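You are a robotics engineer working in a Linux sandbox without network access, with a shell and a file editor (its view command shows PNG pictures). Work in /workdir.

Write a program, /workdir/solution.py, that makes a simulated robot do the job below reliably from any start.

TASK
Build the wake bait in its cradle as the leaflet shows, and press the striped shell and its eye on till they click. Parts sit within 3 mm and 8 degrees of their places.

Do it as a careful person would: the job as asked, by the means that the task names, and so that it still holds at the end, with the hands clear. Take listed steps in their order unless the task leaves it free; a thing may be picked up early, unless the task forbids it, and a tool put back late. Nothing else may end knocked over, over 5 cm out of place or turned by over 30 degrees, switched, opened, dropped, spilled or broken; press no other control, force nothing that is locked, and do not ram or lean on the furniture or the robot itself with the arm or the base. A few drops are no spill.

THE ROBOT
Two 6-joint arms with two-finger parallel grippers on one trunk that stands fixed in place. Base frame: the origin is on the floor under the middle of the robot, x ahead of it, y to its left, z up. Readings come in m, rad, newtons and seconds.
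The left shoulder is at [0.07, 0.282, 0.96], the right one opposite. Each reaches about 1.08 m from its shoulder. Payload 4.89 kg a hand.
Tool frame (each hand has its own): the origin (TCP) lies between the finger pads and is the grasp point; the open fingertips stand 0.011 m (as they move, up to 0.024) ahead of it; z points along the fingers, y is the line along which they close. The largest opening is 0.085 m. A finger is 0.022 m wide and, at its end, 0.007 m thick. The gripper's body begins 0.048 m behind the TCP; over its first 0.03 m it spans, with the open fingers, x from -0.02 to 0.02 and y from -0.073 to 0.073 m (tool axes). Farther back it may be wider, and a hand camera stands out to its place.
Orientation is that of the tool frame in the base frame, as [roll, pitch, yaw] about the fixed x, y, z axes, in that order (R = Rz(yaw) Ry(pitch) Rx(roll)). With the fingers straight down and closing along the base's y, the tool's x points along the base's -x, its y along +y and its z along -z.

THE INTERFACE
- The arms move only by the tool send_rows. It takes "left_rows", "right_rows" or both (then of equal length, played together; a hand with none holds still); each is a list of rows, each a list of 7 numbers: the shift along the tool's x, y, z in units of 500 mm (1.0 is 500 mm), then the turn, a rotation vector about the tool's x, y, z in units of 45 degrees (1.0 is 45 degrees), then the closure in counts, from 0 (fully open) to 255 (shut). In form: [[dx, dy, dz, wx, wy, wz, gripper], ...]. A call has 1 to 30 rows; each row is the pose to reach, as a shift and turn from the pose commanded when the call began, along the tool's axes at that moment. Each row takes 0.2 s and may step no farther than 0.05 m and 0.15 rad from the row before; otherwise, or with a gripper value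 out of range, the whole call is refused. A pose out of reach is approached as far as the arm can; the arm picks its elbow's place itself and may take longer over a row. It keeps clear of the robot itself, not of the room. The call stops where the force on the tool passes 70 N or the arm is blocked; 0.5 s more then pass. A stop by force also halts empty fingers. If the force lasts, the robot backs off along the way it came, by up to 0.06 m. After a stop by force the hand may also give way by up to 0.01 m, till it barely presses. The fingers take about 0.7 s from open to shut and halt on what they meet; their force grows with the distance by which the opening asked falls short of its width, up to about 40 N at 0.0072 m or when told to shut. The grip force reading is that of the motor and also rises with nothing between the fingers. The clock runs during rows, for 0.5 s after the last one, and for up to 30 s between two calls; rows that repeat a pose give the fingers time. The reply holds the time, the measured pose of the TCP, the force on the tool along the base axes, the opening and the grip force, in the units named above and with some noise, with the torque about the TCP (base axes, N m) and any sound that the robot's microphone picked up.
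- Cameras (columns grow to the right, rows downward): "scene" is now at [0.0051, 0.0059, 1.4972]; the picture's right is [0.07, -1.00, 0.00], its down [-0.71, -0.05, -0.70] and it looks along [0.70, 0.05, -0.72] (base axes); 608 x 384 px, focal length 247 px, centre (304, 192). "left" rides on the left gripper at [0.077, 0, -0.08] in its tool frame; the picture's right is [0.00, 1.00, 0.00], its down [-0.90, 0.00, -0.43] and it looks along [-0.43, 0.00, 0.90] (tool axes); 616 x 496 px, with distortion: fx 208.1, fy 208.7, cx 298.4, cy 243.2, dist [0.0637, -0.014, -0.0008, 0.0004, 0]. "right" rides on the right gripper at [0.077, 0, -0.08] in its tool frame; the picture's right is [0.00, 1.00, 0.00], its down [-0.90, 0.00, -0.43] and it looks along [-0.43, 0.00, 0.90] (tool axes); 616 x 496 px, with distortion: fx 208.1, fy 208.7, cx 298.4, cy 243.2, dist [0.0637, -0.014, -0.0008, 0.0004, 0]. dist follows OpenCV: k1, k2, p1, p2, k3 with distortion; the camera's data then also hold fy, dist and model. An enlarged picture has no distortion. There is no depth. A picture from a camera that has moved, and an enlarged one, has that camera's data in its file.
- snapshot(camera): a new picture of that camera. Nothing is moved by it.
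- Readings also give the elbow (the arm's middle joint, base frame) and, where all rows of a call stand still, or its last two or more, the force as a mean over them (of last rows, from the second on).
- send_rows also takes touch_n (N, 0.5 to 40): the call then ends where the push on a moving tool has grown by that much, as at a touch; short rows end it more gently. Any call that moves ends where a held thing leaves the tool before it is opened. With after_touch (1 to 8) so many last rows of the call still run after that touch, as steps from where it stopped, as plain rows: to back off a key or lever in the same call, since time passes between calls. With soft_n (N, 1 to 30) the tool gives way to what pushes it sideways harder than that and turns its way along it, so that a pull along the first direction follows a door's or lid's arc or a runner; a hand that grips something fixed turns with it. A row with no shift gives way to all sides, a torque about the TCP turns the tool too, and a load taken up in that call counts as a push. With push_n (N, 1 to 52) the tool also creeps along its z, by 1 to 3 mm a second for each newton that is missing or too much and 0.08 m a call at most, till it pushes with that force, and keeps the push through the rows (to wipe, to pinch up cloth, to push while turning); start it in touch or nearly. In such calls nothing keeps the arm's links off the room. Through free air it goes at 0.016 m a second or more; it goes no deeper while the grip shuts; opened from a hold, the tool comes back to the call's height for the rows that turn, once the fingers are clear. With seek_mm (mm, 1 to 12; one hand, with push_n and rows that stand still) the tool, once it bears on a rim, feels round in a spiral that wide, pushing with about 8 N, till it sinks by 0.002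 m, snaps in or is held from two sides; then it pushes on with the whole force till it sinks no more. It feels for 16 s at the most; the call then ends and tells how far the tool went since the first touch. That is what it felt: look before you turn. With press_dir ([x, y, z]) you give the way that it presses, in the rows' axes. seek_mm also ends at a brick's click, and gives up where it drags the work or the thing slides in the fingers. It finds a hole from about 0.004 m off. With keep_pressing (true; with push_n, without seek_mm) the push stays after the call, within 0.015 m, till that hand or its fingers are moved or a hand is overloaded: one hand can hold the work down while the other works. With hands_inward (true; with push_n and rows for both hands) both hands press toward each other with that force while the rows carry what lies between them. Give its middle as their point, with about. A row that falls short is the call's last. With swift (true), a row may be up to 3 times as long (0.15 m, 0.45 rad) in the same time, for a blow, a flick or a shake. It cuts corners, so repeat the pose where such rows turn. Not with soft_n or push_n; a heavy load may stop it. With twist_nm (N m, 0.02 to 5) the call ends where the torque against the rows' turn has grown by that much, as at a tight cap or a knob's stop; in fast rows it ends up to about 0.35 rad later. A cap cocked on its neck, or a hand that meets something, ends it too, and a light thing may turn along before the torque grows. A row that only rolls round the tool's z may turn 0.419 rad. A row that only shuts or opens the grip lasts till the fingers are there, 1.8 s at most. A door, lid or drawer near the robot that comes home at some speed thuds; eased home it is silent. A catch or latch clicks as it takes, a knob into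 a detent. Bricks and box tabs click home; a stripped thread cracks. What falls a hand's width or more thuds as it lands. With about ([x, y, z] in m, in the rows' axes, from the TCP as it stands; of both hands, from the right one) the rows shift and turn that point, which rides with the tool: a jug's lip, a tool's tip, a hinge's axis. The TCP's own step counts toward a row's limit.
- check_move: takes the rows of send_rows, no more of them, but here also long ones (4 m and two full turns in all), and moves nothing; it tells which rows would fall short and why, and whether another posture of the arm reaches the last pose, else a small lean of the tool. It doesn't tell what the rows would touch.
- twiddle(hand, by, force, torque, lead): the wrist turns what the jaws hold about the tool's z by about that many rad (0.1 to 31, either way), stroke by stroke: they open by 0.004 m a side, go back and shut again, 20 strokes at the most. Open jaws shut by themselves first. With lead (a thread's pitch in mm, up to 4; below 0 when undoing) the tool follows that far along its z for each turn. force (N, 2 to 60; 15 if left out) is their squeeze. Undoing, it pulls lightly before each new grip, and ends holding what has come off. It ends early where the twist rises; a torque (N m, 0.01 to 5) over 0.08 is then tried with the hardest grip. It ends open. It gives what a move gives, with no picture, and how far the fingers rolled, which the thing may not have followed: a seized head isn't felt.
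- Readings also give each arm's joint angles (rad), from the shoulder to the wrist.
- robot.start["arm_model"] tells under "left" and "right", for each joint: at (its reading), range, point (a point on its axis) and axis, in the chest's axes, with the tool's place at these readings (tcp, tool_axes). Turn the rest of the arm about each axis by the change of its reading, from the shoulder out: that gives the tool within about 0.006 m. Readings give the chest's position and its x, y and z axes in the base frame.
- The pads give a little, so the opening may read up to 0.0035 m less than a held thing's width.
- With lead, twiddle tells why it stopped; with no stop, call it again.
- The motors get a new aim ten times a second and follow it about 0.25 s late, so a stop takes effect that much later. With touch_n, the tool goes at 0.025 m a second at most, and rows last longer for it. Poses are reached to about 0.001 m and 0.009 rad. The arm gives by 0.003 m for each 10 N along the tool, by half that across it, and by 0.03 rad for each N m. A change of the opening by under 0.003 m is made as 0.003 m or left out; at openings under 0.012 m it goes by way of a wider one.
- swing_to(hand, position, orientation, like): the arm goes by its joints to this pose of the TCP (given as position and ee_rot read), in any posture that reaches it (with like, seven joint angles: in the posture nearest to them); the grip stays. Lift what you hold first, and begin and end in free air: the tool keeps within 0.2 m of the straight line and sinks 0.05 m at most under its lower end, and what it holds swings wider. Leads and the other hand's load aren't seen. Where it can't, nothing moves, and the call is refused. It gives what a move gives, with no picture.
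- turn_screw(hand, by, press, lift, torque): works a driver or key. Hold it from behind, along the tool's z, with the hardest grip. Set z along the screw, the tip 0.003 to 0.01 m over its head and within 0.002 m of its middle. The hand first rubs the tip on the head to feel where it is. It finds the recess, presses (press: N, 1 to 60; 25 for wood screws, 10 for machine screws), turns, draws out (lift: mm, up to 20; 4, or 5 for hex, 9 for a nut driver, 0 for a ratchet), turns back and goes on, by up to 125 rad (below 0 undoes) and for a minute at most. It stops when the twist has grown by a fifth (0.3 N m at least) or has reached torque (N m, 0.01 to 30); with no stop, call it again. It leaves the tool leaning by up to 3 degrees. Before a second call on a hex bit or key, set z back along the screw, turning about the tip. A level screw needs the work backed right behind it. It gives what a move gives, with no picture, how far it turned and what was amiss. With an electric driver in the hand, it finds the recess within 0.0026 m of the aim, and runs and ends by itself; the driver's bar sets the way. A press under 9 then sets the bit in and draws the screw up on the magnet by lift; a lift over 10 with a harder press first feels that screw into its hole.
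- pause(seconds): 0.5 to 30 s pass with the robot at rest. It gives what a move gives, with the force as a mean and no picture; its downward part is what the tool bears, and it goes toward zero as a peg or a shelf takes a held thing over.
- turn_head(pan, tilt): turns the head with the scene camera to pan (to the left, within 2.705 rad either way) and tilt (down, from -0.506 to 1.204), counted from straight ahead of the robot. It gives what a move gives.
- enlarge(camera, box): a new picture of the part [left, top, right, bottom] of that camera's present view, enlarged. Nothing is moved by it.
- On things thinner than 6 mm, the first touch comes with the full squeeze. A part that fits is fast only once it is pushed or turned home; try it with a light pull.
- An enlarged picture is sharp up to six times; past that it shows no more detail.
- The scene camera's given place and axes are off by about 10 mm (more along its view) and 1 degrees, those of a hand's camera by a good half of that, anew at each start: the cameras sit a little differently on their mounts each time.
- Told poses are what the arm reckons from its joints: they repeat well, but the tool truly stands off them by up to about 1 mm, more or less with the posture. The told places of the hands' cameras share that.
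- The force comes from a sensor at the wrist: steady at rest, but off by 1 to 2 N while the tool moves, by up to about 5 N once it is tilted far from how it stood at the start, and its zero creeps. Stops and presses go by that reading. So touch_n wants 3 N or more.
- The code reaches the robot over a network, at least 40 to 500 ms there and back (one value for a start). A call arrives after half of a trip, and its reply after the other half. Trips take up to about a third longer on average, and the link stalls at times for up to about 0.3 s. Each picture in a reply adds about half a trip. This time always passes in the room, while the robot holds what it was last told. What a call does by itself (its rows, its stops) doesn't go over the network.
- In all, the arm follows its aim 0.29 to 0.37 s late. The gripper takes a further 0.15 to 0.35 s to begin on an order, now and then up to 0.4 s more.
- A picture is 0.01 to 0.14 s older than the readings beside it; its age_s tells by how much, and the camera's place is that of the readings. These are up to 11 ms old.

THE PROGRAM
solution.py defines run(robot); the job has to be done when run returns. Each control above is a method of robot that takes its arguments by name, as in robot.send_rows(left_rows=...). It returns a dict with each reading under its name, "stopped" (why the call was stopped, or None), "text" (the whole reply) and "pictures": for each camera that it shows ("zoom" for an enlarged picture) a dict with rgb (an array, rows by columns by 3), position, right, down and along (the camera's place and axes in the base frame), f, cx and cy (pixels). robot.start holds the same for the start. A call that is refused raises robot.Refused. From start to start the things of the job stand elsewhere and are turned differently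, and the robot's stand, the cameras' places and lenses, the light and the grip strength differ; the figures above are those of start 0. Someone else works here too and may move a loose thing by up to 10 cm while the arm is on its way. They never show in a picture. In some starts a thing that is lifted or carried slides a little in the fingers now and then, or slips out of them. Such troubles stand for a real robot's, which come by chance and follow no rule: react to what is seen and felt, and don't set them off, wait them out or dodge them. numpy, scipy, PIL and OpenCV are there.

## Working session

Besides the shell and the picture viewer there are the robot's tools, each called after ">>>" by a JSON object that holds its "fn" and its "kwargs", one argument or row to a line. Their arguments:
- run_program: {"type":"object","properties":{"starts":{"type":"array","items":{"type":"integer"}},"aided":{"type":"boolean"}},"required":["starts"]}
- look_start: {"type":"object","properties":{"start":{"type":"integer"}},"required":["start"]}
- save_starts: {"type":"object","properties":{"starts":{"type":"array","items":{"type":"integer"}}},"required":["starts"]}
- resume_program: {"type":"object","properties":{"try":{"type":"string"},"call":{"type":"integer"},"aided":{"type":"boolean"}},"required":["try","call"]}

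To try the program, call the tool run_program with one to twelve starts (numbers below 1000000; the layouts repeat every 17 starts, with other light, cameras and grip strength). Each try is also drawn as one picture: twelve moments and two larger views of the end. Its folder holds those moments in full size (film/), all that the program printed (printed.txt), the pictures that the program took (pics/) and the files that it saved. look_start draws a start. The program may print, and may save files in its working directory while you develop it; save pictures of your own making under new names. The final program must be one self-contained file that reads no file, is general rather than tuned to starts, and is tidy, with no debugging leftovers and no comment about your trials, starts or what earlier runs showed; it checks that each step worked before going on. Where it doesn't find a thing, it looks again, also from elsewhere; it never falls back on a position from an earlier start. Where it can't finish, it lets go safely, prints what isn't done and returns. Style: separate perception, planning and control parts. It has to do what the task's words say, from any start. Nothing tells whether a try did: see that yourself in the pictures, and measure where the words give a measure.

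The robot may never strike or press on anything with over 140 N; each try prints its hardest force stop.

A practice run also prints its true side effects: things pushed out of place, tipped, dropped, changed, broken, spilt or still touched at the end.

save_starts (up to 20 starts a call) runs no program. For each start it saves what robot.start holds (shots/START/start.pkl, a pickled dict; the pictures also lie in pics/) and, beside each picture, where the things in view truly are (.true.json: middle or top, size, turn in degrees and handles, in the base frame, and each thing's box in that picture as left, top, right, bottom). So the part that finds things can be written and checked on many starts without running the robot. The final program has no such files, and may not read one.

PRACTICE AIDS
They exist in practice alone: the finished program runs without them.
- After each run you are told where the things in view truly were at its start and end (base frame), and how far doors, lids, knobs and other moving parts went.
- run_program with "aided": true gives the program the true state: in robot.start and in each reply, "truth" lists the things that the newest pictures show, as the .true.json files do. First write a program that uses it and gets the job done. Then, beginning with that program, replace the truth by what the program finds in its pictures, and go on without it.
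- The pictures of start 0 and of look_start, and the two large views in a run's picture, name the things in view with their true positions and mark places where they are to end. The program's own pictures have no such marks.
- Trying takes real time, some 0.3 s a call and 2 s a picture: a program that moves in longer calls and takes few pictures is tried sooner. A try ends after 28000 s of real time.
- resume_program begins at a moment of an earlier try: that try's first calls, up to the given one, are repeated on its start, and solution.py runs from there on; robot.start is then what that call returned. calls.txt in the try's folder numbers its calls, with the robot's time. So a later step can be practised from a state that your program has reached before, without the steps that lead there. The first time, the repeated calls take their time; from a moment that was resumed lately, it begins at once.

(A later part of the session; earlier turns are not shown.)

```bash
cd /workdir; cat dev/x9.py dev/x10.py dev/x11.py dev/x12.py dev/data.py dev/recal.py; ls runs; python3 dev/truths.py | head -40
```

```text
def run(robot):
    L,R,st=setup(robot,'/workdir/runs/015_start1/state.pkl'); S=st['S']; a=R; a.closure=255
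    h=pose([9.6e-3,.18e-3,28.45e-3],Rotation.from_euler('xyz',[179.4,-.11,90.02],degrees=True).as_matrix())
    h=held(a,LIP,h,0.08,(2,1,2,1,3,1)); S=shell_now(a,S,np.array([-0.05,0,0]))
    G=pose(apply(S,[-0.063,-0.015,0]))@turn(Z,heading(S))@shift(y=-0.0165); T=G@inv(h); pts=apply(h,np.array([[0,0.008,-0.0075],[0,0.024,-0.0075]]))
    a.glide(shift(z=0.009)@T,step=0.005); home_in(a,shift(z=0.009)@T,pts); f0=a.force
    a.glide(shift(z=-0.009)@a.tool,step=0.001,touch_n=4); tell(a,'touch'); print(desc(inv(G)@a.tool@h),a.force-f0)
    a.jaws(0.012); up(a,0.87); show_truth(a,'lip','pocketed'); a.jaws(0.085)
    P=locate(a,LIP,G,[(0.17,-1.57,-0.4,0.1),(0.18,0,-0.1,-0.1)],0.08,(3,3,3,10,3,3),(3,1.5,0.8,0.5)); print('lip in shell',desc(inv(S)@P))
    P=locate(a,STRIPED,st['P'],[(0.2,0,-0.1,-0.3),(0.2,0,-0.55,0.2)],0.22,(5,5,2,1,1,3))
    T=pose(apply(P,[-0.01,0,0])*[1,1,0]+[0,0,0.7485+0.001+tip_reach(0.053)])@tool_turn(heading(P))
    a.jaws(0.066); goto(a,T); a.glide(T,step=0.01,rest=2); tell(a,'at grasp'); a.jaws(0.043); tell(a,'shut')
    h=inv(a.tool)@P; a.glide(shift(z=0.06)@a.tool,step=0.01); tell(a,'lifted'); h=held(a,STRIPED,h,0.14)
    T=S@inv(h); goto(a,T,0.05); a.glide(shift(z=0.025)@T,rest=2); h=held(a,STRIPED,h,0.14); shot(a,'over',apply(S,[-0.06,0,0]),0.12)
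    S=shell_now(a,S,np.array([-0.07,0,0]),[(STRIPED.solids[0],a.tool@h)])
    st['S']=S; st['h']=h; st['closure']={x.side:x.closure for x in(L,R)}; save(**st)
def run(robot):
    L,R,st=setup(robot,'/workdir/runs/017_start1/state.pkl'); S=st['S']; a=R; h=st['h']
    a.play([a.tool]*2); v=shot(a,'held',apply(a.tool@h,[-0.06,0,0]),0.12)
    import dataclasses
    f=fit(dataclasses.replace(STRIPED,tint=None),a.tool@h,[v],(2,1,0.6),(2,1,2,2,4,2),frame=a.tool); h=inv(a.tool)@f.pose; print('held',desc(h),f.support)
    T=S@inv(h); pts=apply(h,np.array([[-0.08,0,0],[0.07,0,0]]))
    a.glide(shift(z=0.014)@T,step=0.005); home_in(a,shift(z=0.014)@T,pts); f0=a.force
    for i in range(18):
        a.play([shift(z=-0.001)@a.tool]*2); print(place(inv(S)@a.tool@h)*1e3,(a.force-f0).round(1),end=' | ')
        if (a.force-f0)[2]>6: break
    print(); shot(a,'low',apply(S,[-0.06,0,0]),0.12); show_truth(a,'shell')
    a.jaws(0.066); up(a,0.87); show_truth(a,'shell','lip')
    for vw in ((0.2,-1.57,-0.5,0.1),(0.2,0,-0.6,0.1)):
        aim(a,place(S),*vw); shot(a,'on',place(S),0.22)
    a.jaws(0); T=pose(apply(S,[-0.01,0,0.0175+0.012+tip_reach(0)]))@tool_turn(heading(S)); goto(a,T); a.glide(T,step=0.01,rest=2); f0=a.force
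    a.glide(shift(z=-0.016)@a.tool,step=0.001,touch_n=4); tell(a,'touch'); print(place(inv(S)@a.tool@shift(z=tip_reach(0)))*1e3)
    for n in (10,15,20,25,30,40,50):
        a.play([a.tool]*6,push_n=n); tell(a,'push %d'%n); print(place(inv(S)@a.tool@shift(z=tip_reach(0)))*1e3); show_truth(a,'striped')
        if 'click' in a.reply['text']: print(a.reply['text']); print(a.reply.keys()); break
    up(a,0.87); a.jaws(0.085); show_truth(a,'shell','lip','eye')
    for vw in ((0.2,-1.57,-0.5,0.1),(0.2,0,-0.6,0.1)):
        aim(a,place(S),*vw); shot(a,'on',place(S),0.22)
    st['S']=S; st['h']=h; st['closure']={x.side:x.closure for x in(L,R)}; save(**st)
import dataclasses
SOCKET=np.array([-64.7,7,15.3])*MM
STRIPED2=dataclasses.replace(STRIPED,tint=None)
def heard(a): return [l for l in a.reply['text'].split('\n') if 'heard' in l]
def run(robot):
    L,R,st=setup(robot,'/workdir/runs/018_start1/state.pkl'); S=st['S']; a=R
    V=[]
    for vw in ((0.15,0,-0.1,-0.3),(0.15,0,-0.6,0.1),(0.15,1.3,-0.4,0.1),(0.15,-1.3,-0.1,0.1)):
        if aim(a,apply(S,SOCKET),*vw): shot(a,'socket',apply(S,SOCKET),0.05); V.append(shot(a,'lure',apply(S,[-0.03,0,0]),0.18))
    f=fit(STRIPED2,S,V,(2,1,0.6),(2,2,1,2,1,1),frame=S); print('lure',desc(inv(S)@f.pose),f.support); S=f.pose
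    P=locate(a,EYE,shift(0.778,-0.183,0.755),[(0.15,0,-0.1,-0.1),(0.15,1.3,-0.4,0.1)],0.05,(3,3,2,3,3,1),(3,1.5,0.8,0.5))
    T=pose(place(P))@shift(z=-0.001+tip_reach(0.014))@tool_turn(heading(S))
    a.jaws(0.024); goto(a,T); a.glide(T,step=0.008,rest=2); tell(a,'at grasp'); a.jaws(0.009); tell(a,'shut')
    h=inv(a.tool)@P; a.glide(shift(z=0.06)@a.tool,step=0.02); h=held(a,EYE,h,0.05)
    G=pose(apply(S,SOCKET+[0,0,0.0025]),(S@DOWN@h)[:3,:3]); T=G@inv(h); goto(a,T,0.04); a.glide(shift(z=0.010)@T,rest=2); h=held(a,EYE,h,0.05); shot(a,'over',apply(S,[-0.06,0,0.01]),0.12)
    T=G@inv(h); pts=apply(h,np.array([[0,0,-0.0065]]))
    a.glide(shift(z=0.007)@T,step=0.005); home_in(a,shift(z=0.007)@T,pts); f0=a.force; shot(a,'near',apply(S,SOCKET),0.05)
    for i in range(12):
        a.play([shift(z=-0.001)@a.tool]*2); print(place(inv(G)@a.tool@h)*1e3,(a.force-f0).round(1),heard(a),end=' | ')
        if (a.force-f0)[2]>6: break
    print(); shot(a,'low',apply(S,SOCKET),0.05); show_truth(a,'striped','eye')
    a.jaws(0.022); up(a,0.87); show_truth(a,'striped','eye'); shot(a,'released',apply(S,SOCKET),0.05)
    a.jaws(0); T=pose(apply(S,SOCKET+[0,0,0.009+0.008+tip_reach(0)]))@tool_turn(heading(S)); a.glide(T,step=0.01,rest=2); f0=a.force
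    a.glide(shift(z=-0.016)@a.tool,step=0.001,touch_n=4); tell(a,'touch'); print(place(inv(S)@a.tool@shift(z=tip_reach(0)))*1e3)
    for n in (10,15,20,25,30,40,50):
        a.play([a.tool]*6,push_n=n); print('push',n,a.force.round(1),heard(a),place(inv(S)@a.tool@shift(z=tip_reach(0)))*1e3); show_truth(a,'striped','eye')
        if heard(a): print(a.reply.keys()); break
    up(a,0.87);up(a,0.87); a.jaws(0.085); show_truth(a,'shell','lip','eye')
    for vw in ((0.15,0,-0.1,-0.3),(0.15,0,-0.8,0.1)):
        if aim(a,apply(S,SOCKET),*vw): shot(a,'done',apply(S,SOCKET),0.05)
    st['S']=S; st['h']=h; st['closure']={x.side:x.closure for x in(L,R)}; save(**st)
def meet(A,B,hA,hB,at):
    # part pose such that both tools are comfortable
    rs=Rotation.random(6000,random_state=0).as_matrix(); P=pose(at,rs); TA,TB=P@inv(hA),P@inv(hB)
    sc=np.minimum(np.minimum(A.kin.room(TA),B.kin.room(TB)),0.03)*10-np.maximum(TA[:,2,2],TB[:,2,2])
    L,R=(TA,TB) if A.side=='left' else (TB,TA)
    sc+=0.5*(R[:,1,2]-L[:,1,2])+0.2*(L[:,2,0]+R[:,2,0])-10*(np.minimum(A.kin.room(TA),B.kin.room(TB))<0.01)
    i=sc.argmax(); print('meet',sc[i],TA[i,:3,2],TB[i,:3,2],A.kin.room(TA[i]),B.kin.room(TB[i])); return P[i]
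def handover(A,B,hA,hB,w):
    P=meet(A,B,hA,hB,[0.66,0.02,0.96]); up(A,0.96)
    print(A.glide(P@inv(hA),rest=2)); tell(A,'giver'); B.jaws(w+0.012)
    T=P@inv(hB); print(B.glide(T@shift(z=-0.12))); print(B.glide(T@shift(z=-0.025),step=0.02,rest=2)); tell(B,'near')
    v=shot(B,'meet',place(P),0.08); shot(A,'meet',place(P),0.08)
    f=fit(SLUG,P,[v],(2,1,0.6),(1,1,1,1,1,1),[(box(*b),A.tool) for b in hand_blocks(w)]); print('seen',desc(inv(P)@f.pose),f.support)
    print(B.glide(T,step=0.003,rest=2,touch_n=5)); tell(B,'at'); print(desc(inv(T)@B.tool)); shot(B,'meet',place(P),0.08)
    A.robot.snapshot(camera='scene')
    B.jaws(w-0.005); tell(B,'shut'); A.read(B.reply); tell(A,'giver')
    A.jaws(w+0.012); tell(A,'opened'); print(A.glide(A.tool@shift(z=-0.08),step=0.01)); B.read(A.reply); tell(B,'has'); h=held(B,SLUG,hB,0.06); park(A); return h
def run(robot):
    L,R,st=setup(robot); park(L); park(R); w=0.011
    P=shift(0.645,-0.021,0.7575)
    T=P@shift(z=0.002+tip_reach(w))@tool_turn(0); L.jaws(w+0.012); goto(L,T); L.glide(T,step=0.008,rest=2); L.jaws(w-0.005); tell(L,'shut'); h=inv(L.tool)@P; up(L,0.9); h=held(L,SLUG,h,0.06)
    top=inv(shift(z=0.002+tip_reach(w))@DOWN)
    h=handover(L,R,h,top@turn(X,np.pi),w)
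    side=inv(shift(z=0.005)@DOWN@turn(Y,np.pi/2)@shift(-0.008,0,0.004-tip_reach(w)))
    side=inv(shift(z=0.005)@DOWN@turn(Y,-np.pi/2)@shift(-0.008,0,0.004-tip_reach(w))) if 0 else side
    print(desc(side),apply(side,[0,0,0.005])*1e3,apply(side,[0,0,-0.009])*1e3)
    if abs(apply(side,[0,0,-0.009])[0])<0.012: side=inv(shift(z=0.005)@DOWN@turn(Y,np.pi/2)@shift(0.008,0,0.004-tip_reach(w))); print(desc(side))
    h=handover(R,L,h,side,w)
    h=handover(L,R,h,top@turn(X,np.pi),w)
    show_truth(R,'slug'); save()
exec(open('/workdir/dev/off.py').read())
class Lens:
    def __init__(s,c,b): s.correction,s.board_colour=c,b
def load(s):
    import os
    run=f'024_start{s}' if s!=8 else '023_start8'
    d=pickle.load(open(f'/workdir/runs/{run}/out.pkl','rb')); L=[Lens(*l) for l in d['lens']]
    R=pickle.load(open('/workdir/dev/recal.pkl','rb'))[s]; d['cradle']=R[0]
    for l,c in zip(L,R[1]): l.correction=c
    def mk(l):
        c=l['told']; v=View(dict(l,position=c[:3,3],right=c[:3,0],down=c[:3,1],along=c[:3,2]),L[l['lens']],[(box(*b),l['tool']) for b in hand_blocks(FULL_OPENING) if b[2][1]>-80]); v.tool=l['tool']; v.side=l['lens']; return v
    d['V']=[mk(l) for l in d['survey']]; d['C']=[(t,[mk(l) for l in ls]) for t,ls in d['close']]; d['L']=L
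    return d
STARTS=[0,2,3,5,6,7,8,10,11,13,16]
exec(open('/workdir/dev/data.py').read()); exec(open('/workdir/dev/wrap.py').read())
out={}
for s in STARTS:
    run=f'024_start{s}' if s!=8 else '023_start8'
    d=load(s); st,log=pickle.load(open(f'/workdir/runs/{run}/tape.pkl','rb')); st=_unpack(st)
    c=np.array(st['chest position']); cam={h:HandCamera(st['pictures'][h],pose(st['arm_model'][h]['tcp']+c,np.transpose(st['arm_model'][h]['tool_axes']))) for h in('left','right')}
    P=[(kw['camera'],_unpack(r)['pictures']['zoom']) for n,kw,r in log if n=='enlarge' and kw['camera']!='scene'][:16]
    crew=Crew.__new__(Crew); crew.bench=Bench(d['cradle']); S=[]; 
    for k,(h,p) in enumerate(P):
        if k%8 in(7,): continue
        v=View(p,cam[h]); f=crew.fit_cradle(v)
        if f.support>0.6: S.append(sighting(v,f.pose))
        else: print('weak',k,f.support)
    C,sc=calibrate(S,d['cradle']); print(s,'free ',place(C)*1e3,'%.2f'%(sc*1e3),[desc(c.correction) for c in cam.values()], 'felt %.2f'%(d['cradle'][2,3]*1e3),d.get('tc'))
    C,sc=calibrate(S,d["cradle"]); out[s]=(C,[c.correction for c in cam.values()])
pickle.dump(out,open('/workdir/dev/recal.pkl','wb'))
002_start0
003_start0
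004_start1
005_start1
006_start0
006_start15
006_start3
006_start5
006_start6
006_start8
007_start1
008_start1
009_start1
010_start1
011_start1
012_start1
013_start1
014_start1
014_start2
015_start1
016_start1
017_start1
018_start1
019_start1
020_start1
021_start8
022_start8
023_start8
024_start0
024_start10
024_start11
024_start13
024_start16
024_start2
024_start3
024_start5
024_start6
024_start7
== 0 [0.5869, 0.322, 1.0372] [0.6213, -0.2253, 1.0974] [-0.0, -0.0001, 0.96] [0.065, 0.798]
    ballast slug [0.693, 0.328, 0.745] [0.011, 0.011, 0.018] 179.0 90 [0.739, 0.752]
    ballast slug [0.742, 0.315, 0.749] [0.011, 0.011, 0.018] 104.0 0 [0.74, 0.758]
    ballast slug [0.749, 0.242, 0.758] [0.011, 0.011, 0.018] -22.0 0 [0.749, 0.767]
    diving lip [0.73, -0.22, 0.768] [0.003, 0.048, 0.035] -90.0 0 [0.751, 0.786]
    hook hanger [0.654, -0.17, 0.758] [0.034, 0.01, 0.018] -47.0 0 [0.749, 0.767]
    hook hanger [0.887, -0.049, 0.758] [0.034, 0.01, 0.018] -87.0 0 [0.749, 0.767]
    hook hanger [0.906, -0.192, 0.758] [0.034, 0.01, 0.018] -56.0 0 [0.749, 0.767]
    hook hanger [0.97, 0.09, 0.75] [0.034, 0.01, 0.018] -122.0 3 [0.74, 0.759]
    lure cradle [0.71, -0.05, 0.764] [0.24, 0.12, 0.031] 1.0 0 [0.749, 0.78]
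    lure eye [0.86, -0.222, 0.756] [0.014, 0.014, 0.013] -131.0 0 [0.749, 0.762]
    pocketed lure shell [0.891, 0.155, 0.758] [0.19, 0.053, 0.018] -88.0 2 [0.748, 0.767]
    rattle ball [0.671, 0.205, 0.767] [0.014, 0.014, 0.014] -90.0 0 [0.76, 0.774]
    rattle ball [0.721, 0.205, 0.767] [0.014, 0.014, 0.014] -90.0 0 [0.76, 0.774]
    rattle ball [0.771, 0.205, 0.767] [0.014, 0.014, 0.014] -90.0 0 [0.76, 0.774]
    striped lure shell [0.726, 0.094, 0.758] [0.19, 0.053, 0.018] -17.0 0 [0.749, 0.766]
    teal t-shirt [0.776, 0.464, 0.779] None None None None
== 1 [0.6315, 0.2514, 1.0065] [0.6245, -0.1852, 1.017] [0.0, -0.0001, 0.9601] [-0.028, 0.792]
    ballast slug [0.645, -0.021, 0.758] [0.011, 0.011, 0.018] 158.0 0 [0.749, 0.767]
    ballast slug [0.669, 0.239, 0.758] [0.011, 0.011, 0.018] -146.0 0 [0.749, 0.767]
    ballast slug [0.682, 0.314, 0.749] [0.011, 0.011, 0.018] 82.0 0 [0.74, 0.758]
    diving lip [0.73, -0.22, 0.768] [0.003, 0.048, 0.035] -90.0 0 [0.751, 0.786]
    hook hanger [0.635, -0.213, 0.758] [0.034, 0.01, 0.018] 25.0 0 [0.749, 0.767]
    hook hanger [0.819, -0.038, 0.758] [0.034, 0.01, 0.018] 95.0 0 [0.749, 0.767]
    hook hanger [0.832, 0.052, 0.758] [0.034, 0.01, 0.018] 130.0 0 [0.749, 0.767]
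    hook hanger [0.885, -0.222, 0.758] [0.034, 0.01, 0.018] 86.0 0 [0.749, 0.767]
    lure cradle [0.736, 0.025, 0.764] [0.24, 0.12, 0.031] -90.0 0 [0.749, 0.78]
    lure eye [0.778, -0.183, 0.756] [0.014, 0.014, 0.013] 37.0 0 [0.749, 0.762]
    pocketed lure shell [0.891, 0.155, 0.758] [0.19, 0.053, 0.018] -88.0 2 [0.748, 0.767]
    rattle ball [0.671, 0.205, 0.767] [0.014, 0.014, 0.014] -90.0 0 [0.76, 0.774]
    rattle ball [0.721, 0.205, 0.767] [0.014, 0.014, 0.014] -90.0 0 [0.76, 0.774]
    rattle ball [0.771, 0.205, 0.767] [0.014, 0.014, 0.014] -90.0 0 [0.76, 0.774]
    striped lure shell [0.891, -0.085, 0.758] [0.19, 0.053, 0.018] -92.0 0 [0.749, 0.766]
    teal t-shirt [0.776, 0.464, 0.779] None None None None
== 2 [0.5116, 0.2286, 1.0943] [0.5439, -0.1357, 1.0678] [-0.0, 0.0, 0.9602] [0.051, 0.747]
    ballast slug [0.696, 0.179, 0.758] [0.011, 0.011, 0.018] -89.0 0 [0.749, 0.767]
    ballast slug [0.751, 0.303, 0.758] [0.011, 0.011, 0.018] -15.0 0 [0.749, 0.767]
    ballast slug [0.845, 0.295, 0.758] [0.011, 0.011, 0.018] 40.0 0 [0.749, 0.767]
    diving lip [0.78, -0.22, 0.768] [0.003, 0.048, 0.035] -90.0 0 [0.751, 0.786]
    hook hanger [0.689, -0.028, 0.758] [0.034, 0.01, 0.018] 29.0 0 [0.749, 0.767]Traceback (most recent call last):
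  File "/workdir/dev/truths.py", line 12, in <module>
    print('   ',t['name'],t['centre'],t.get('size'),t.get('yaw'),t.get('tilt'),t.get('foot_top_z'))
    ~~~~~^^^^^^^^^^^^^^^^^^^^^^^^^^^^^^^^^^^^^^^^^^^^^^^^^^^^^^^^^^^^^^^^^^^^^^^^^^^^^^^^^^^^^^^^^^
BrokenPipeError: [Errno 32] Broken pipe
```

>>> {"fn": "look_start", "kwargs": {
  "start": 1
}}

```text
clock: 0.0
left_position: [0.6315, 0.2514, 1.0065]
left_ee_rot: [3.142, 0.0, 3.141]
left_ft_force: [0.0, 0.0, 0.0]
left_ft_torque: [0.0, 0.0, 0.0]
left_gripper_width: 0.0852
left_finger_force: 0.1
left_joint angles: [0.059, 0.258, 0.0, 1.63, 1.887, 1.571, 0.061]
left_elbow: [0.1679, 0.407, 1.371]
right_position: [0.6245, -0.1852, 1.017]
right_ee_rot: [-3.14, -0.002, 3.14]
right_ft_force: [0.0, 0.0, 0.0]
right_ft_torque: [0.0, 0.0, 0.0]
right_gripper_width: 0.0852
right_finger_force: 0.0
right_joint angles: [0.173, 0.286, 0.0, 1.566, 1.85, 1.571, 0.175]
right_elbow: [0.1769, -0.3921, 1.368]
chest position: [0.0, -0.0001, 0.9601]
chest axes: [[1.0, 0.0, 0.0], [0.0, 1.0, 0.0], [0.0, 0.0, 1.0]]
head pan, tilt: [-0.028, 0.792]
pictures: runs/025_start1/pics/000_scene.png, runs/025_start1/pics/000_right.png, runs/025_start1/pics/000_left.png
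```

View /workdir/runs/025_start1/pics/000_scene.png

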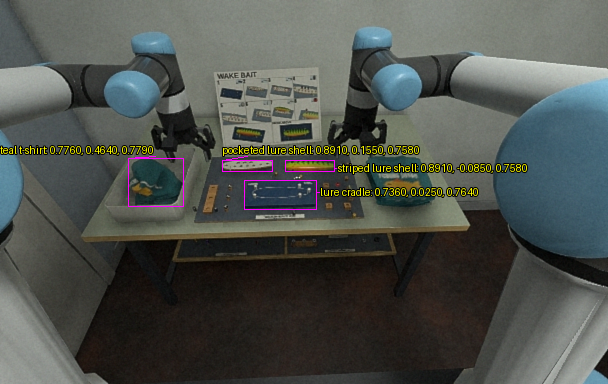

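View /workdir/runs/025_start1/pics/000_right.png

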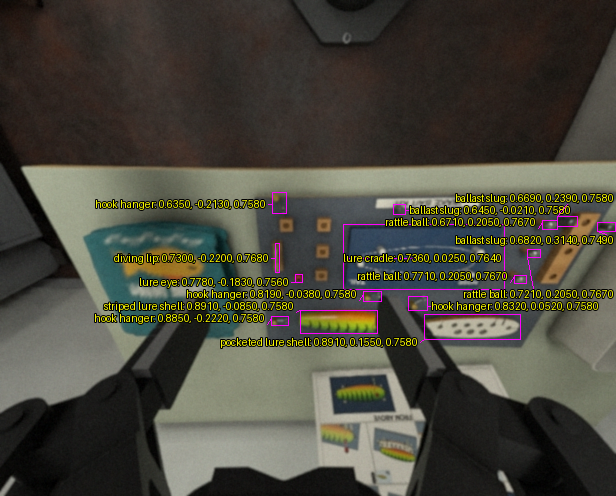

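```bash
cd /workdir; sed -n 1,200p dev/src_ctx4/36_bench.py | head -80; cat dev/x5.py dev/x6.py dev/x7.py dev/x8.py; ls runs/024_start0 runs/020_start1; head -30 runs/020_start1/calls.txt
```

```text
# ======================================================================================
# Perception: the bench and the large things on it
# ======================================================================================

def consensus(layers, least=1):
    """The mean of overhead images where at least so many views reach, else 0."""
    count = np.isfinite(layers).sum(0)
    return np.where(count >= least, np.nansum(layers, 0) / np.maximum(count, 1), 0).astype(np.float32)


def morphed(mask, operation, disc):
    return cv2.morphologyEx(mask.astype(np.uint8), operation, disc) > 0


def find_large(shape, views, grid, height, slack, allowed=True):
    """Fit the board, the cradle or a shell where its outline best holds its colour; the slack is that of its height."""
    colour = consensus([view.overhead(view.tint(shape.tint), grid, height) for view in views])
    body = shape.solids[0].points
    stencil, turns, scores = Grid((0, 0), (np.ptp(body) // grid.cell // 1.5 + 6) * grid.cell, grid.cell), spins(90)[:45], []
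    for at in turns:
        inside, grown = (stencil.footprint(apply(at, body), margin) for margin in (0, 15 * MM))
        kernel = inside / inside.sum() - 0.7 * (grown & ~inside) / (grown & ~inside).sum()
        scores.append(cv2.filter2D(colour, -1, kernel, borderType=cv2.BORDER_CONSTANT) * allowed)
    i, row, column = np.unravel_index(np.argmax(scores), np.shape(scores))
    guess = pose(grid.point(column, row, height)) @ turns[i]
    reaches = [reach for reach in (12, 6, 3, 1.5, 0.8) if reach * MM > 0.8 * views[0].pixel_size(place(guess))]
    fits = [fit(shape, guess @ flip, views, reaches, (20, 20, slack, slack / 4, slack / 4, 10)) for flip in spins(2)]
    return max(fits, key=lambda each: each.support)


def median_colour(views, points):
    """The logarithmic colour that most of the points show."""
    colours = np.vstack([sample(view.soft, view.project(points)[None])[0][view.sees(points)] for view in views])
    return np.log(np.median(colours, 0) + 10)


def stands(views, grid, board):
    """The cells on which the wooden stands are; the lip counts with the stand that it hides."""
    layers = [consensus([view.overhead(view.tint("wood") + view.tint("lime"), grid, board[2, 3] + height) for view in views], 2)
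              for height in (0.5 * FIXTURE_HEIGHT, 0.9 * FIXTURE_HEIGHT)]
    mask = morphed((np.max(layers, 0) > 0.65) & grid.footprint(apply(board, BOARD_EDGE)), cv2.MORPH_OPEN, grid.disc(2 * MM))
    return morphed(mask, cv2.MORPH_CLOSE, grid.disc(3 * MM))


def bare_table(views, grid, board):
    """The cells where the views show the same green as right around the board."""
    rim = trace(apply(board, BOARD_EDGE + np.sign(BOARD_EDGE) * 15 * MM), 5 * MM)[0] - BOARD_HEIGHT * Z
    layers = []
    for view in views:
        a, b, light = view.colour()
        colour, seen = blur(np.dstack([(b - a) / 2, light]), 2.5), view.sees(rim)
        if seen.sum() > 20:
            green, light = cv2.split(colour - np.median(sample(colour, view.project(rim[seen])[None])[0], 0))
            layers.append(view.overhead(ramp(abs(green), 0.026, 0.018) * ramp(light, -0.6, -0.4), grid, rim[0, 2]))
    return consensus(layers) > 0.4


def clutter(free, grid):
    """The cells of the large things that stand on the table, from those that are seen to be free."""
    free = morphed(free, cv2.MORPH_OPEN, grid.disc(4 * MM))
    front = np.argmax(free.mean(0) > 0.3)
    taken = ~free & (np.arange(free.shape[1]) > front)
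    return morphed(morphed(taken, cv2.MORPH_OPEN, grid.disc(18 * MM)), cv2.MORPH_DILATE, grid.disc(9 * MM))


def run(robot):
    L,R,st=setup(robot,'/workdir/runs/012_start1/state.pkl'); S=st['S']; up(L);park(L); a=R
    # positioning test
    T=shift(0.75,-0.1,0.9)@tool_turn(0.3); a.glide(T,rest=2); print(desc(inv(T)@a.tool))
    for i in range(4): a.play([a.tool]*2); print(' hold',desc(inv(T)@a.tool))
    for i in range(3): a.read(robot.pause(seconds=1)); print(' pause',desc(inv(T)@a.tool))
    for i in range(6): a.play([T]*3); print(' fix',desc(inv(T)@a.tool))
    for d in (0.2,0.2,0.2,0.2,-0.2,-0.2,-0.2,-0.2): a.play([a.tool@shift(d*MM)]*3); print(' step',d,desc(inv(T)@a.tool))
    g=shift(0.73,-0.22,0.768)@turn(Z,-np.pi/2)
    P=locate(a,LIP,g,[(0.17,-1.57,-0.4,0.1),(0.17,1.57,-0.4,0.1),(0.18,0,-0.1,-0.1)],0.08,(3,3,2,5,3,3),(3,1.5,0.8,0.5))
    g=shift(0.891,-0.085,0.7485)@turn(Z,np.radians(-92)); e=apply(g,[-0.07,0.007,0.014])
    for v in[(0.2,0,-0.1,-0.3),(0.2,0,-0.55,0.2),(0.2,-1.57,-0.55,0.2),(0.2,1.57,-0.55,0.2),(0.2,0.8,-0.5,0.2)]:
        if aim(a,place(g),*v): shot(a,'striped',place(g),0.22); shot(a,'socket',e,0.06)
    T=pose(apply(P,[0,-0.01,0]))@shift(z=0.005+tip_reach(0.003))@tool_turn(heading(P)-np.pi/2)
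    a.jaws(0.014); goto(a,T); a.glide(T,step=0.01,rest=2); tell(a,'at grasp'); a.jaws(0); tell(a,'shut')
    h=inv(a.tool)@P; a.glide(shift(z=0.04)@a.tool,step=0.01); h=held(a,LIP,h,0.08,(2,1,2,1,3,1))
    seat=LIP_SEAT; T=S@seat@inv(h); print('room',a.kin.room(T)); goto(a,T); a.glide(shift(z=0.014)@T,rest=2); h=held(a,LIP,h,0.08,(2,1,2,1,3,1))
    S=shell_now(a,S,np.array([-0.05,0,0]))
    T=S@seat@inv(h); a.glide(shift(z=0.011)@T,step=0.005,rest=1); settle(a,shift(z=0.011)@T); f0=a.force
    a.glide(shift(z=-0.001)@T,step=0.001,touch_n=4); tell(a,'touch'); print(desc(inv(S@seat)@a.tool@h),a.force-f0)
    a.jaws(0.012); up(a,0.87); show_truth(a,'lip','pocketed')
    S=locate(a,POCKETED,S,[(0.2,0,-0.1,-0.2),(0.2,0,-0.45,0.1),(0.2,1.2,0,-0.2)],0.24)
    P=locate(a,LIP,S@seat,[(0.17,-1.57,-0.4,0.1),(0.17,1.57,-0.4,0.1),(0.18,0,-0.1,-0.1)],0.08,(3,3,2,5,3,3),(3,1.5,0.8,0.5)); print(desc(inv(S)@P))
    st['S']=S; st['closure']={x.side:x.closure for x in(L,R)}; save(**st)
def run(robot):
    L,R=Arm(robot,'left'),Arm(robot,'right')
    for a,T in((R,shift(0.75,-0.1,0.92)@tool_turn(0.3)),(L,shift(0.62,0.3,0.95)@tool_turn(1.2,0.5))):
        a.glide(T,rest=2)
        for ax in range(6):
            out=[]
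            for i in range(16):
                d=np.zeros(6); d[ax]=0.3*MM if ax<3 else 0.002
                Rm=a.tool[:3,:3]; row=[*(Rm.T@d[:3]/0.5),*(Rm.T@d[3:]/(np.pi/4)),0]
                a.read(robot.send_rows(**{a.side+'_rows':[row,row]}))
                out.append([*(place(a.tool)*1e3),*(rotvec(a.tool@inv(T))*1e3),*a.reply[a.side+'_joint angles']])
            out=np.array(out); print(a.side,ax); print((out[:,:6]-out[0,:6]).T.round(1))
def run(robot):
    L,R,st=setup(robot,'/workdir/runs/012_start1/state.pkl'); S=st['S']; up(L);park(L); a=R; a.jaws(0.085)
    g=shift(0.73,-0.22,0.768)@turn(Z,-np.pi/2)
    P=locate(a,LIP,g,[(0.17,-1.57,-0.4,0.1),(0.18,0,-0.1,-0.1)],0.08,(3,3,2,5,3,3),(3,1.5,0.8,0.5))
    T=pose(apply(P,[0,-0.01,0]))@shift(z=0.005+tip_reach(0.003))@tool_turn(heading(P)-np.pi/2)
    a.jaws(0.014); goto(a,T); a.glide(T,step=0.01,rest=2); tell(a,'at grasp'); a.jaws(0); tell(a,'shut')
    h=inv(a.tool)@P; a.glide(shift(z=0.04)@a.tool,step=0.01); h=held(a,LIP,h,0.08,(2,1,2,1,3,1))
    seat=LIP_SEAT; T=S@seat@inv(h); goto(a,T); a.glide(shift(z=0.014)@T,rest=2); h=held(a,LIP,h,0.08,(2,1,2,1,3,1))
    S=shell_now(a,S,np.array([-0.05,0,0]))
    G=pose(apply(S,[-0.063,-0.015,0]))@turn(Z,heading(S))@shift(y=-0.0165); T=G@inv(h); pts=apply(h,np.array([[0,0.008,-0.0075],[0,0.024,-0.0075]]))
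    a.glide(shift(z=0.009)@T,step=0.005); home_in(a,shift(z=0.009)@T,pts); f0=a.force
    a.glide(shift(z=-0.009)@a.tool,step=0.001,touch_n=4); tell(a,'touch'); print(desc(inv(G)@a.tool@h),a.force-f0)
    a.jaws(0.012); up(a,0.87); show_truth(a,'lip','pocketed'); a.jaws(0.085)
    g=shift(0.891,-0.085,0.748)@turn(Z,np.radians(-92)); e=apply(g,[-0.07,0.007,0.014])
    P=locate(a,STRIPED,g,[(0.2,0,-0.1,-0.3),(0.2,0,-0.55,0.2),(0.2,1.57,-0.55,0.2)],0.22,(5,5,2,1,1,3))
    for v in[(0.16,0,0,-0.4),(0.16,0,-0.3,0.1),(0.16,1.57,-0.3,0.1),(0.16,-1.2,0,0.1),(0.16,-2.3,0.2,0.2)]:
        if aim(a,e,*v): shot(a,'socket',e,0.06)
    st['S']=S; st['P']=P; st['closure']={x.side:x.closure for x in(L,R)}; save(**st)
def run(robot):
    L,R,st=setup(robot,'/workdir/runs/015_start1/state.pkl'); S=st['S']; a=R; a.closure=255
    h=pose([9.6e-3,.18e-3,28.45e-3],Rotation.from_euler('xyz',[179.4,-.11,90.02],degrees=True).as_matrix())
    for dx,dy in((0,-1.5),(0.6,-1.5),(-0.6,-1.5),(0,0)):
        S=shell_now(a,S,np.array([-0.05,0,0]))
        G=pose(apply(S,[-0.063,-0.015,0]))@turn(Z,heading(S))@shift(y=-0.0165); T=G@shift(dx*MM,dy*MM)@inv(h); pts=apply(h,np.array([[0,0.008,-0.0075],[0,0.024,-0.0075]]))
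        a.glide(shift(z=0.009)@T,step=0.005); home_in(a,shift(z=0.009)@T,pts); f0=a.force
        for i in range(9):
            a.play([shift(z=-0.001)@a.tool]*2); print(place(inv(G)@a.tool@h)*1e3,(a.force-f0).round(1),end=' | ')
            if (a.force-f0)[2]>9: break
        print(); shot(a,'low',apply(G,[0,0.015,0]),0.06)
        a.glide(shift(z=0.014)@T,step=0.003,rest=2); h=held(a,LIP,h,0.08,(2,1,2,1,3,1))
    save(**st)
runs/020_start1:
calls.txt
film
film.png
log.pkl
pics
printed.txt
solution.py
state.pkl

runs/024_start0:
calls.txt
film
film.png
out.pkl
pics
printed.txt
solution.py
tape.pkl
1 2.3 s send_rows
2 5.0 s send_rows
3 7.3 s send_rows
4 8.3 s send_rows
5 12.0 s send_rows
6 16.9 s send_rows
7 21.7 s send_rows
8 23.6 s send_rows
9 25.0 s send_rows
10 26.3 s send_rows
11 26.6 s enlarge
12 28.0 s send_rows
13 32.9 s send_rows
14 34.5 s send_rows
15 36.6 s send_rows
16 41.5 s send_rows
17 46.3 s send_rows
18 47.4 s send_rows
19 49.6 s send_rows
20 49.9 s enlarge
21 50.4 s enlarge
22 53.6 s send_rows
23 53.9 s enlarge
24 54.3 s snapshot
25 56.1 s send_rows
26 57.8 s send_rows
27 59.8 s send_rows
28 61.1 s send_rows
29 61.4 s enlarge
30 66.5 s send_rows
```

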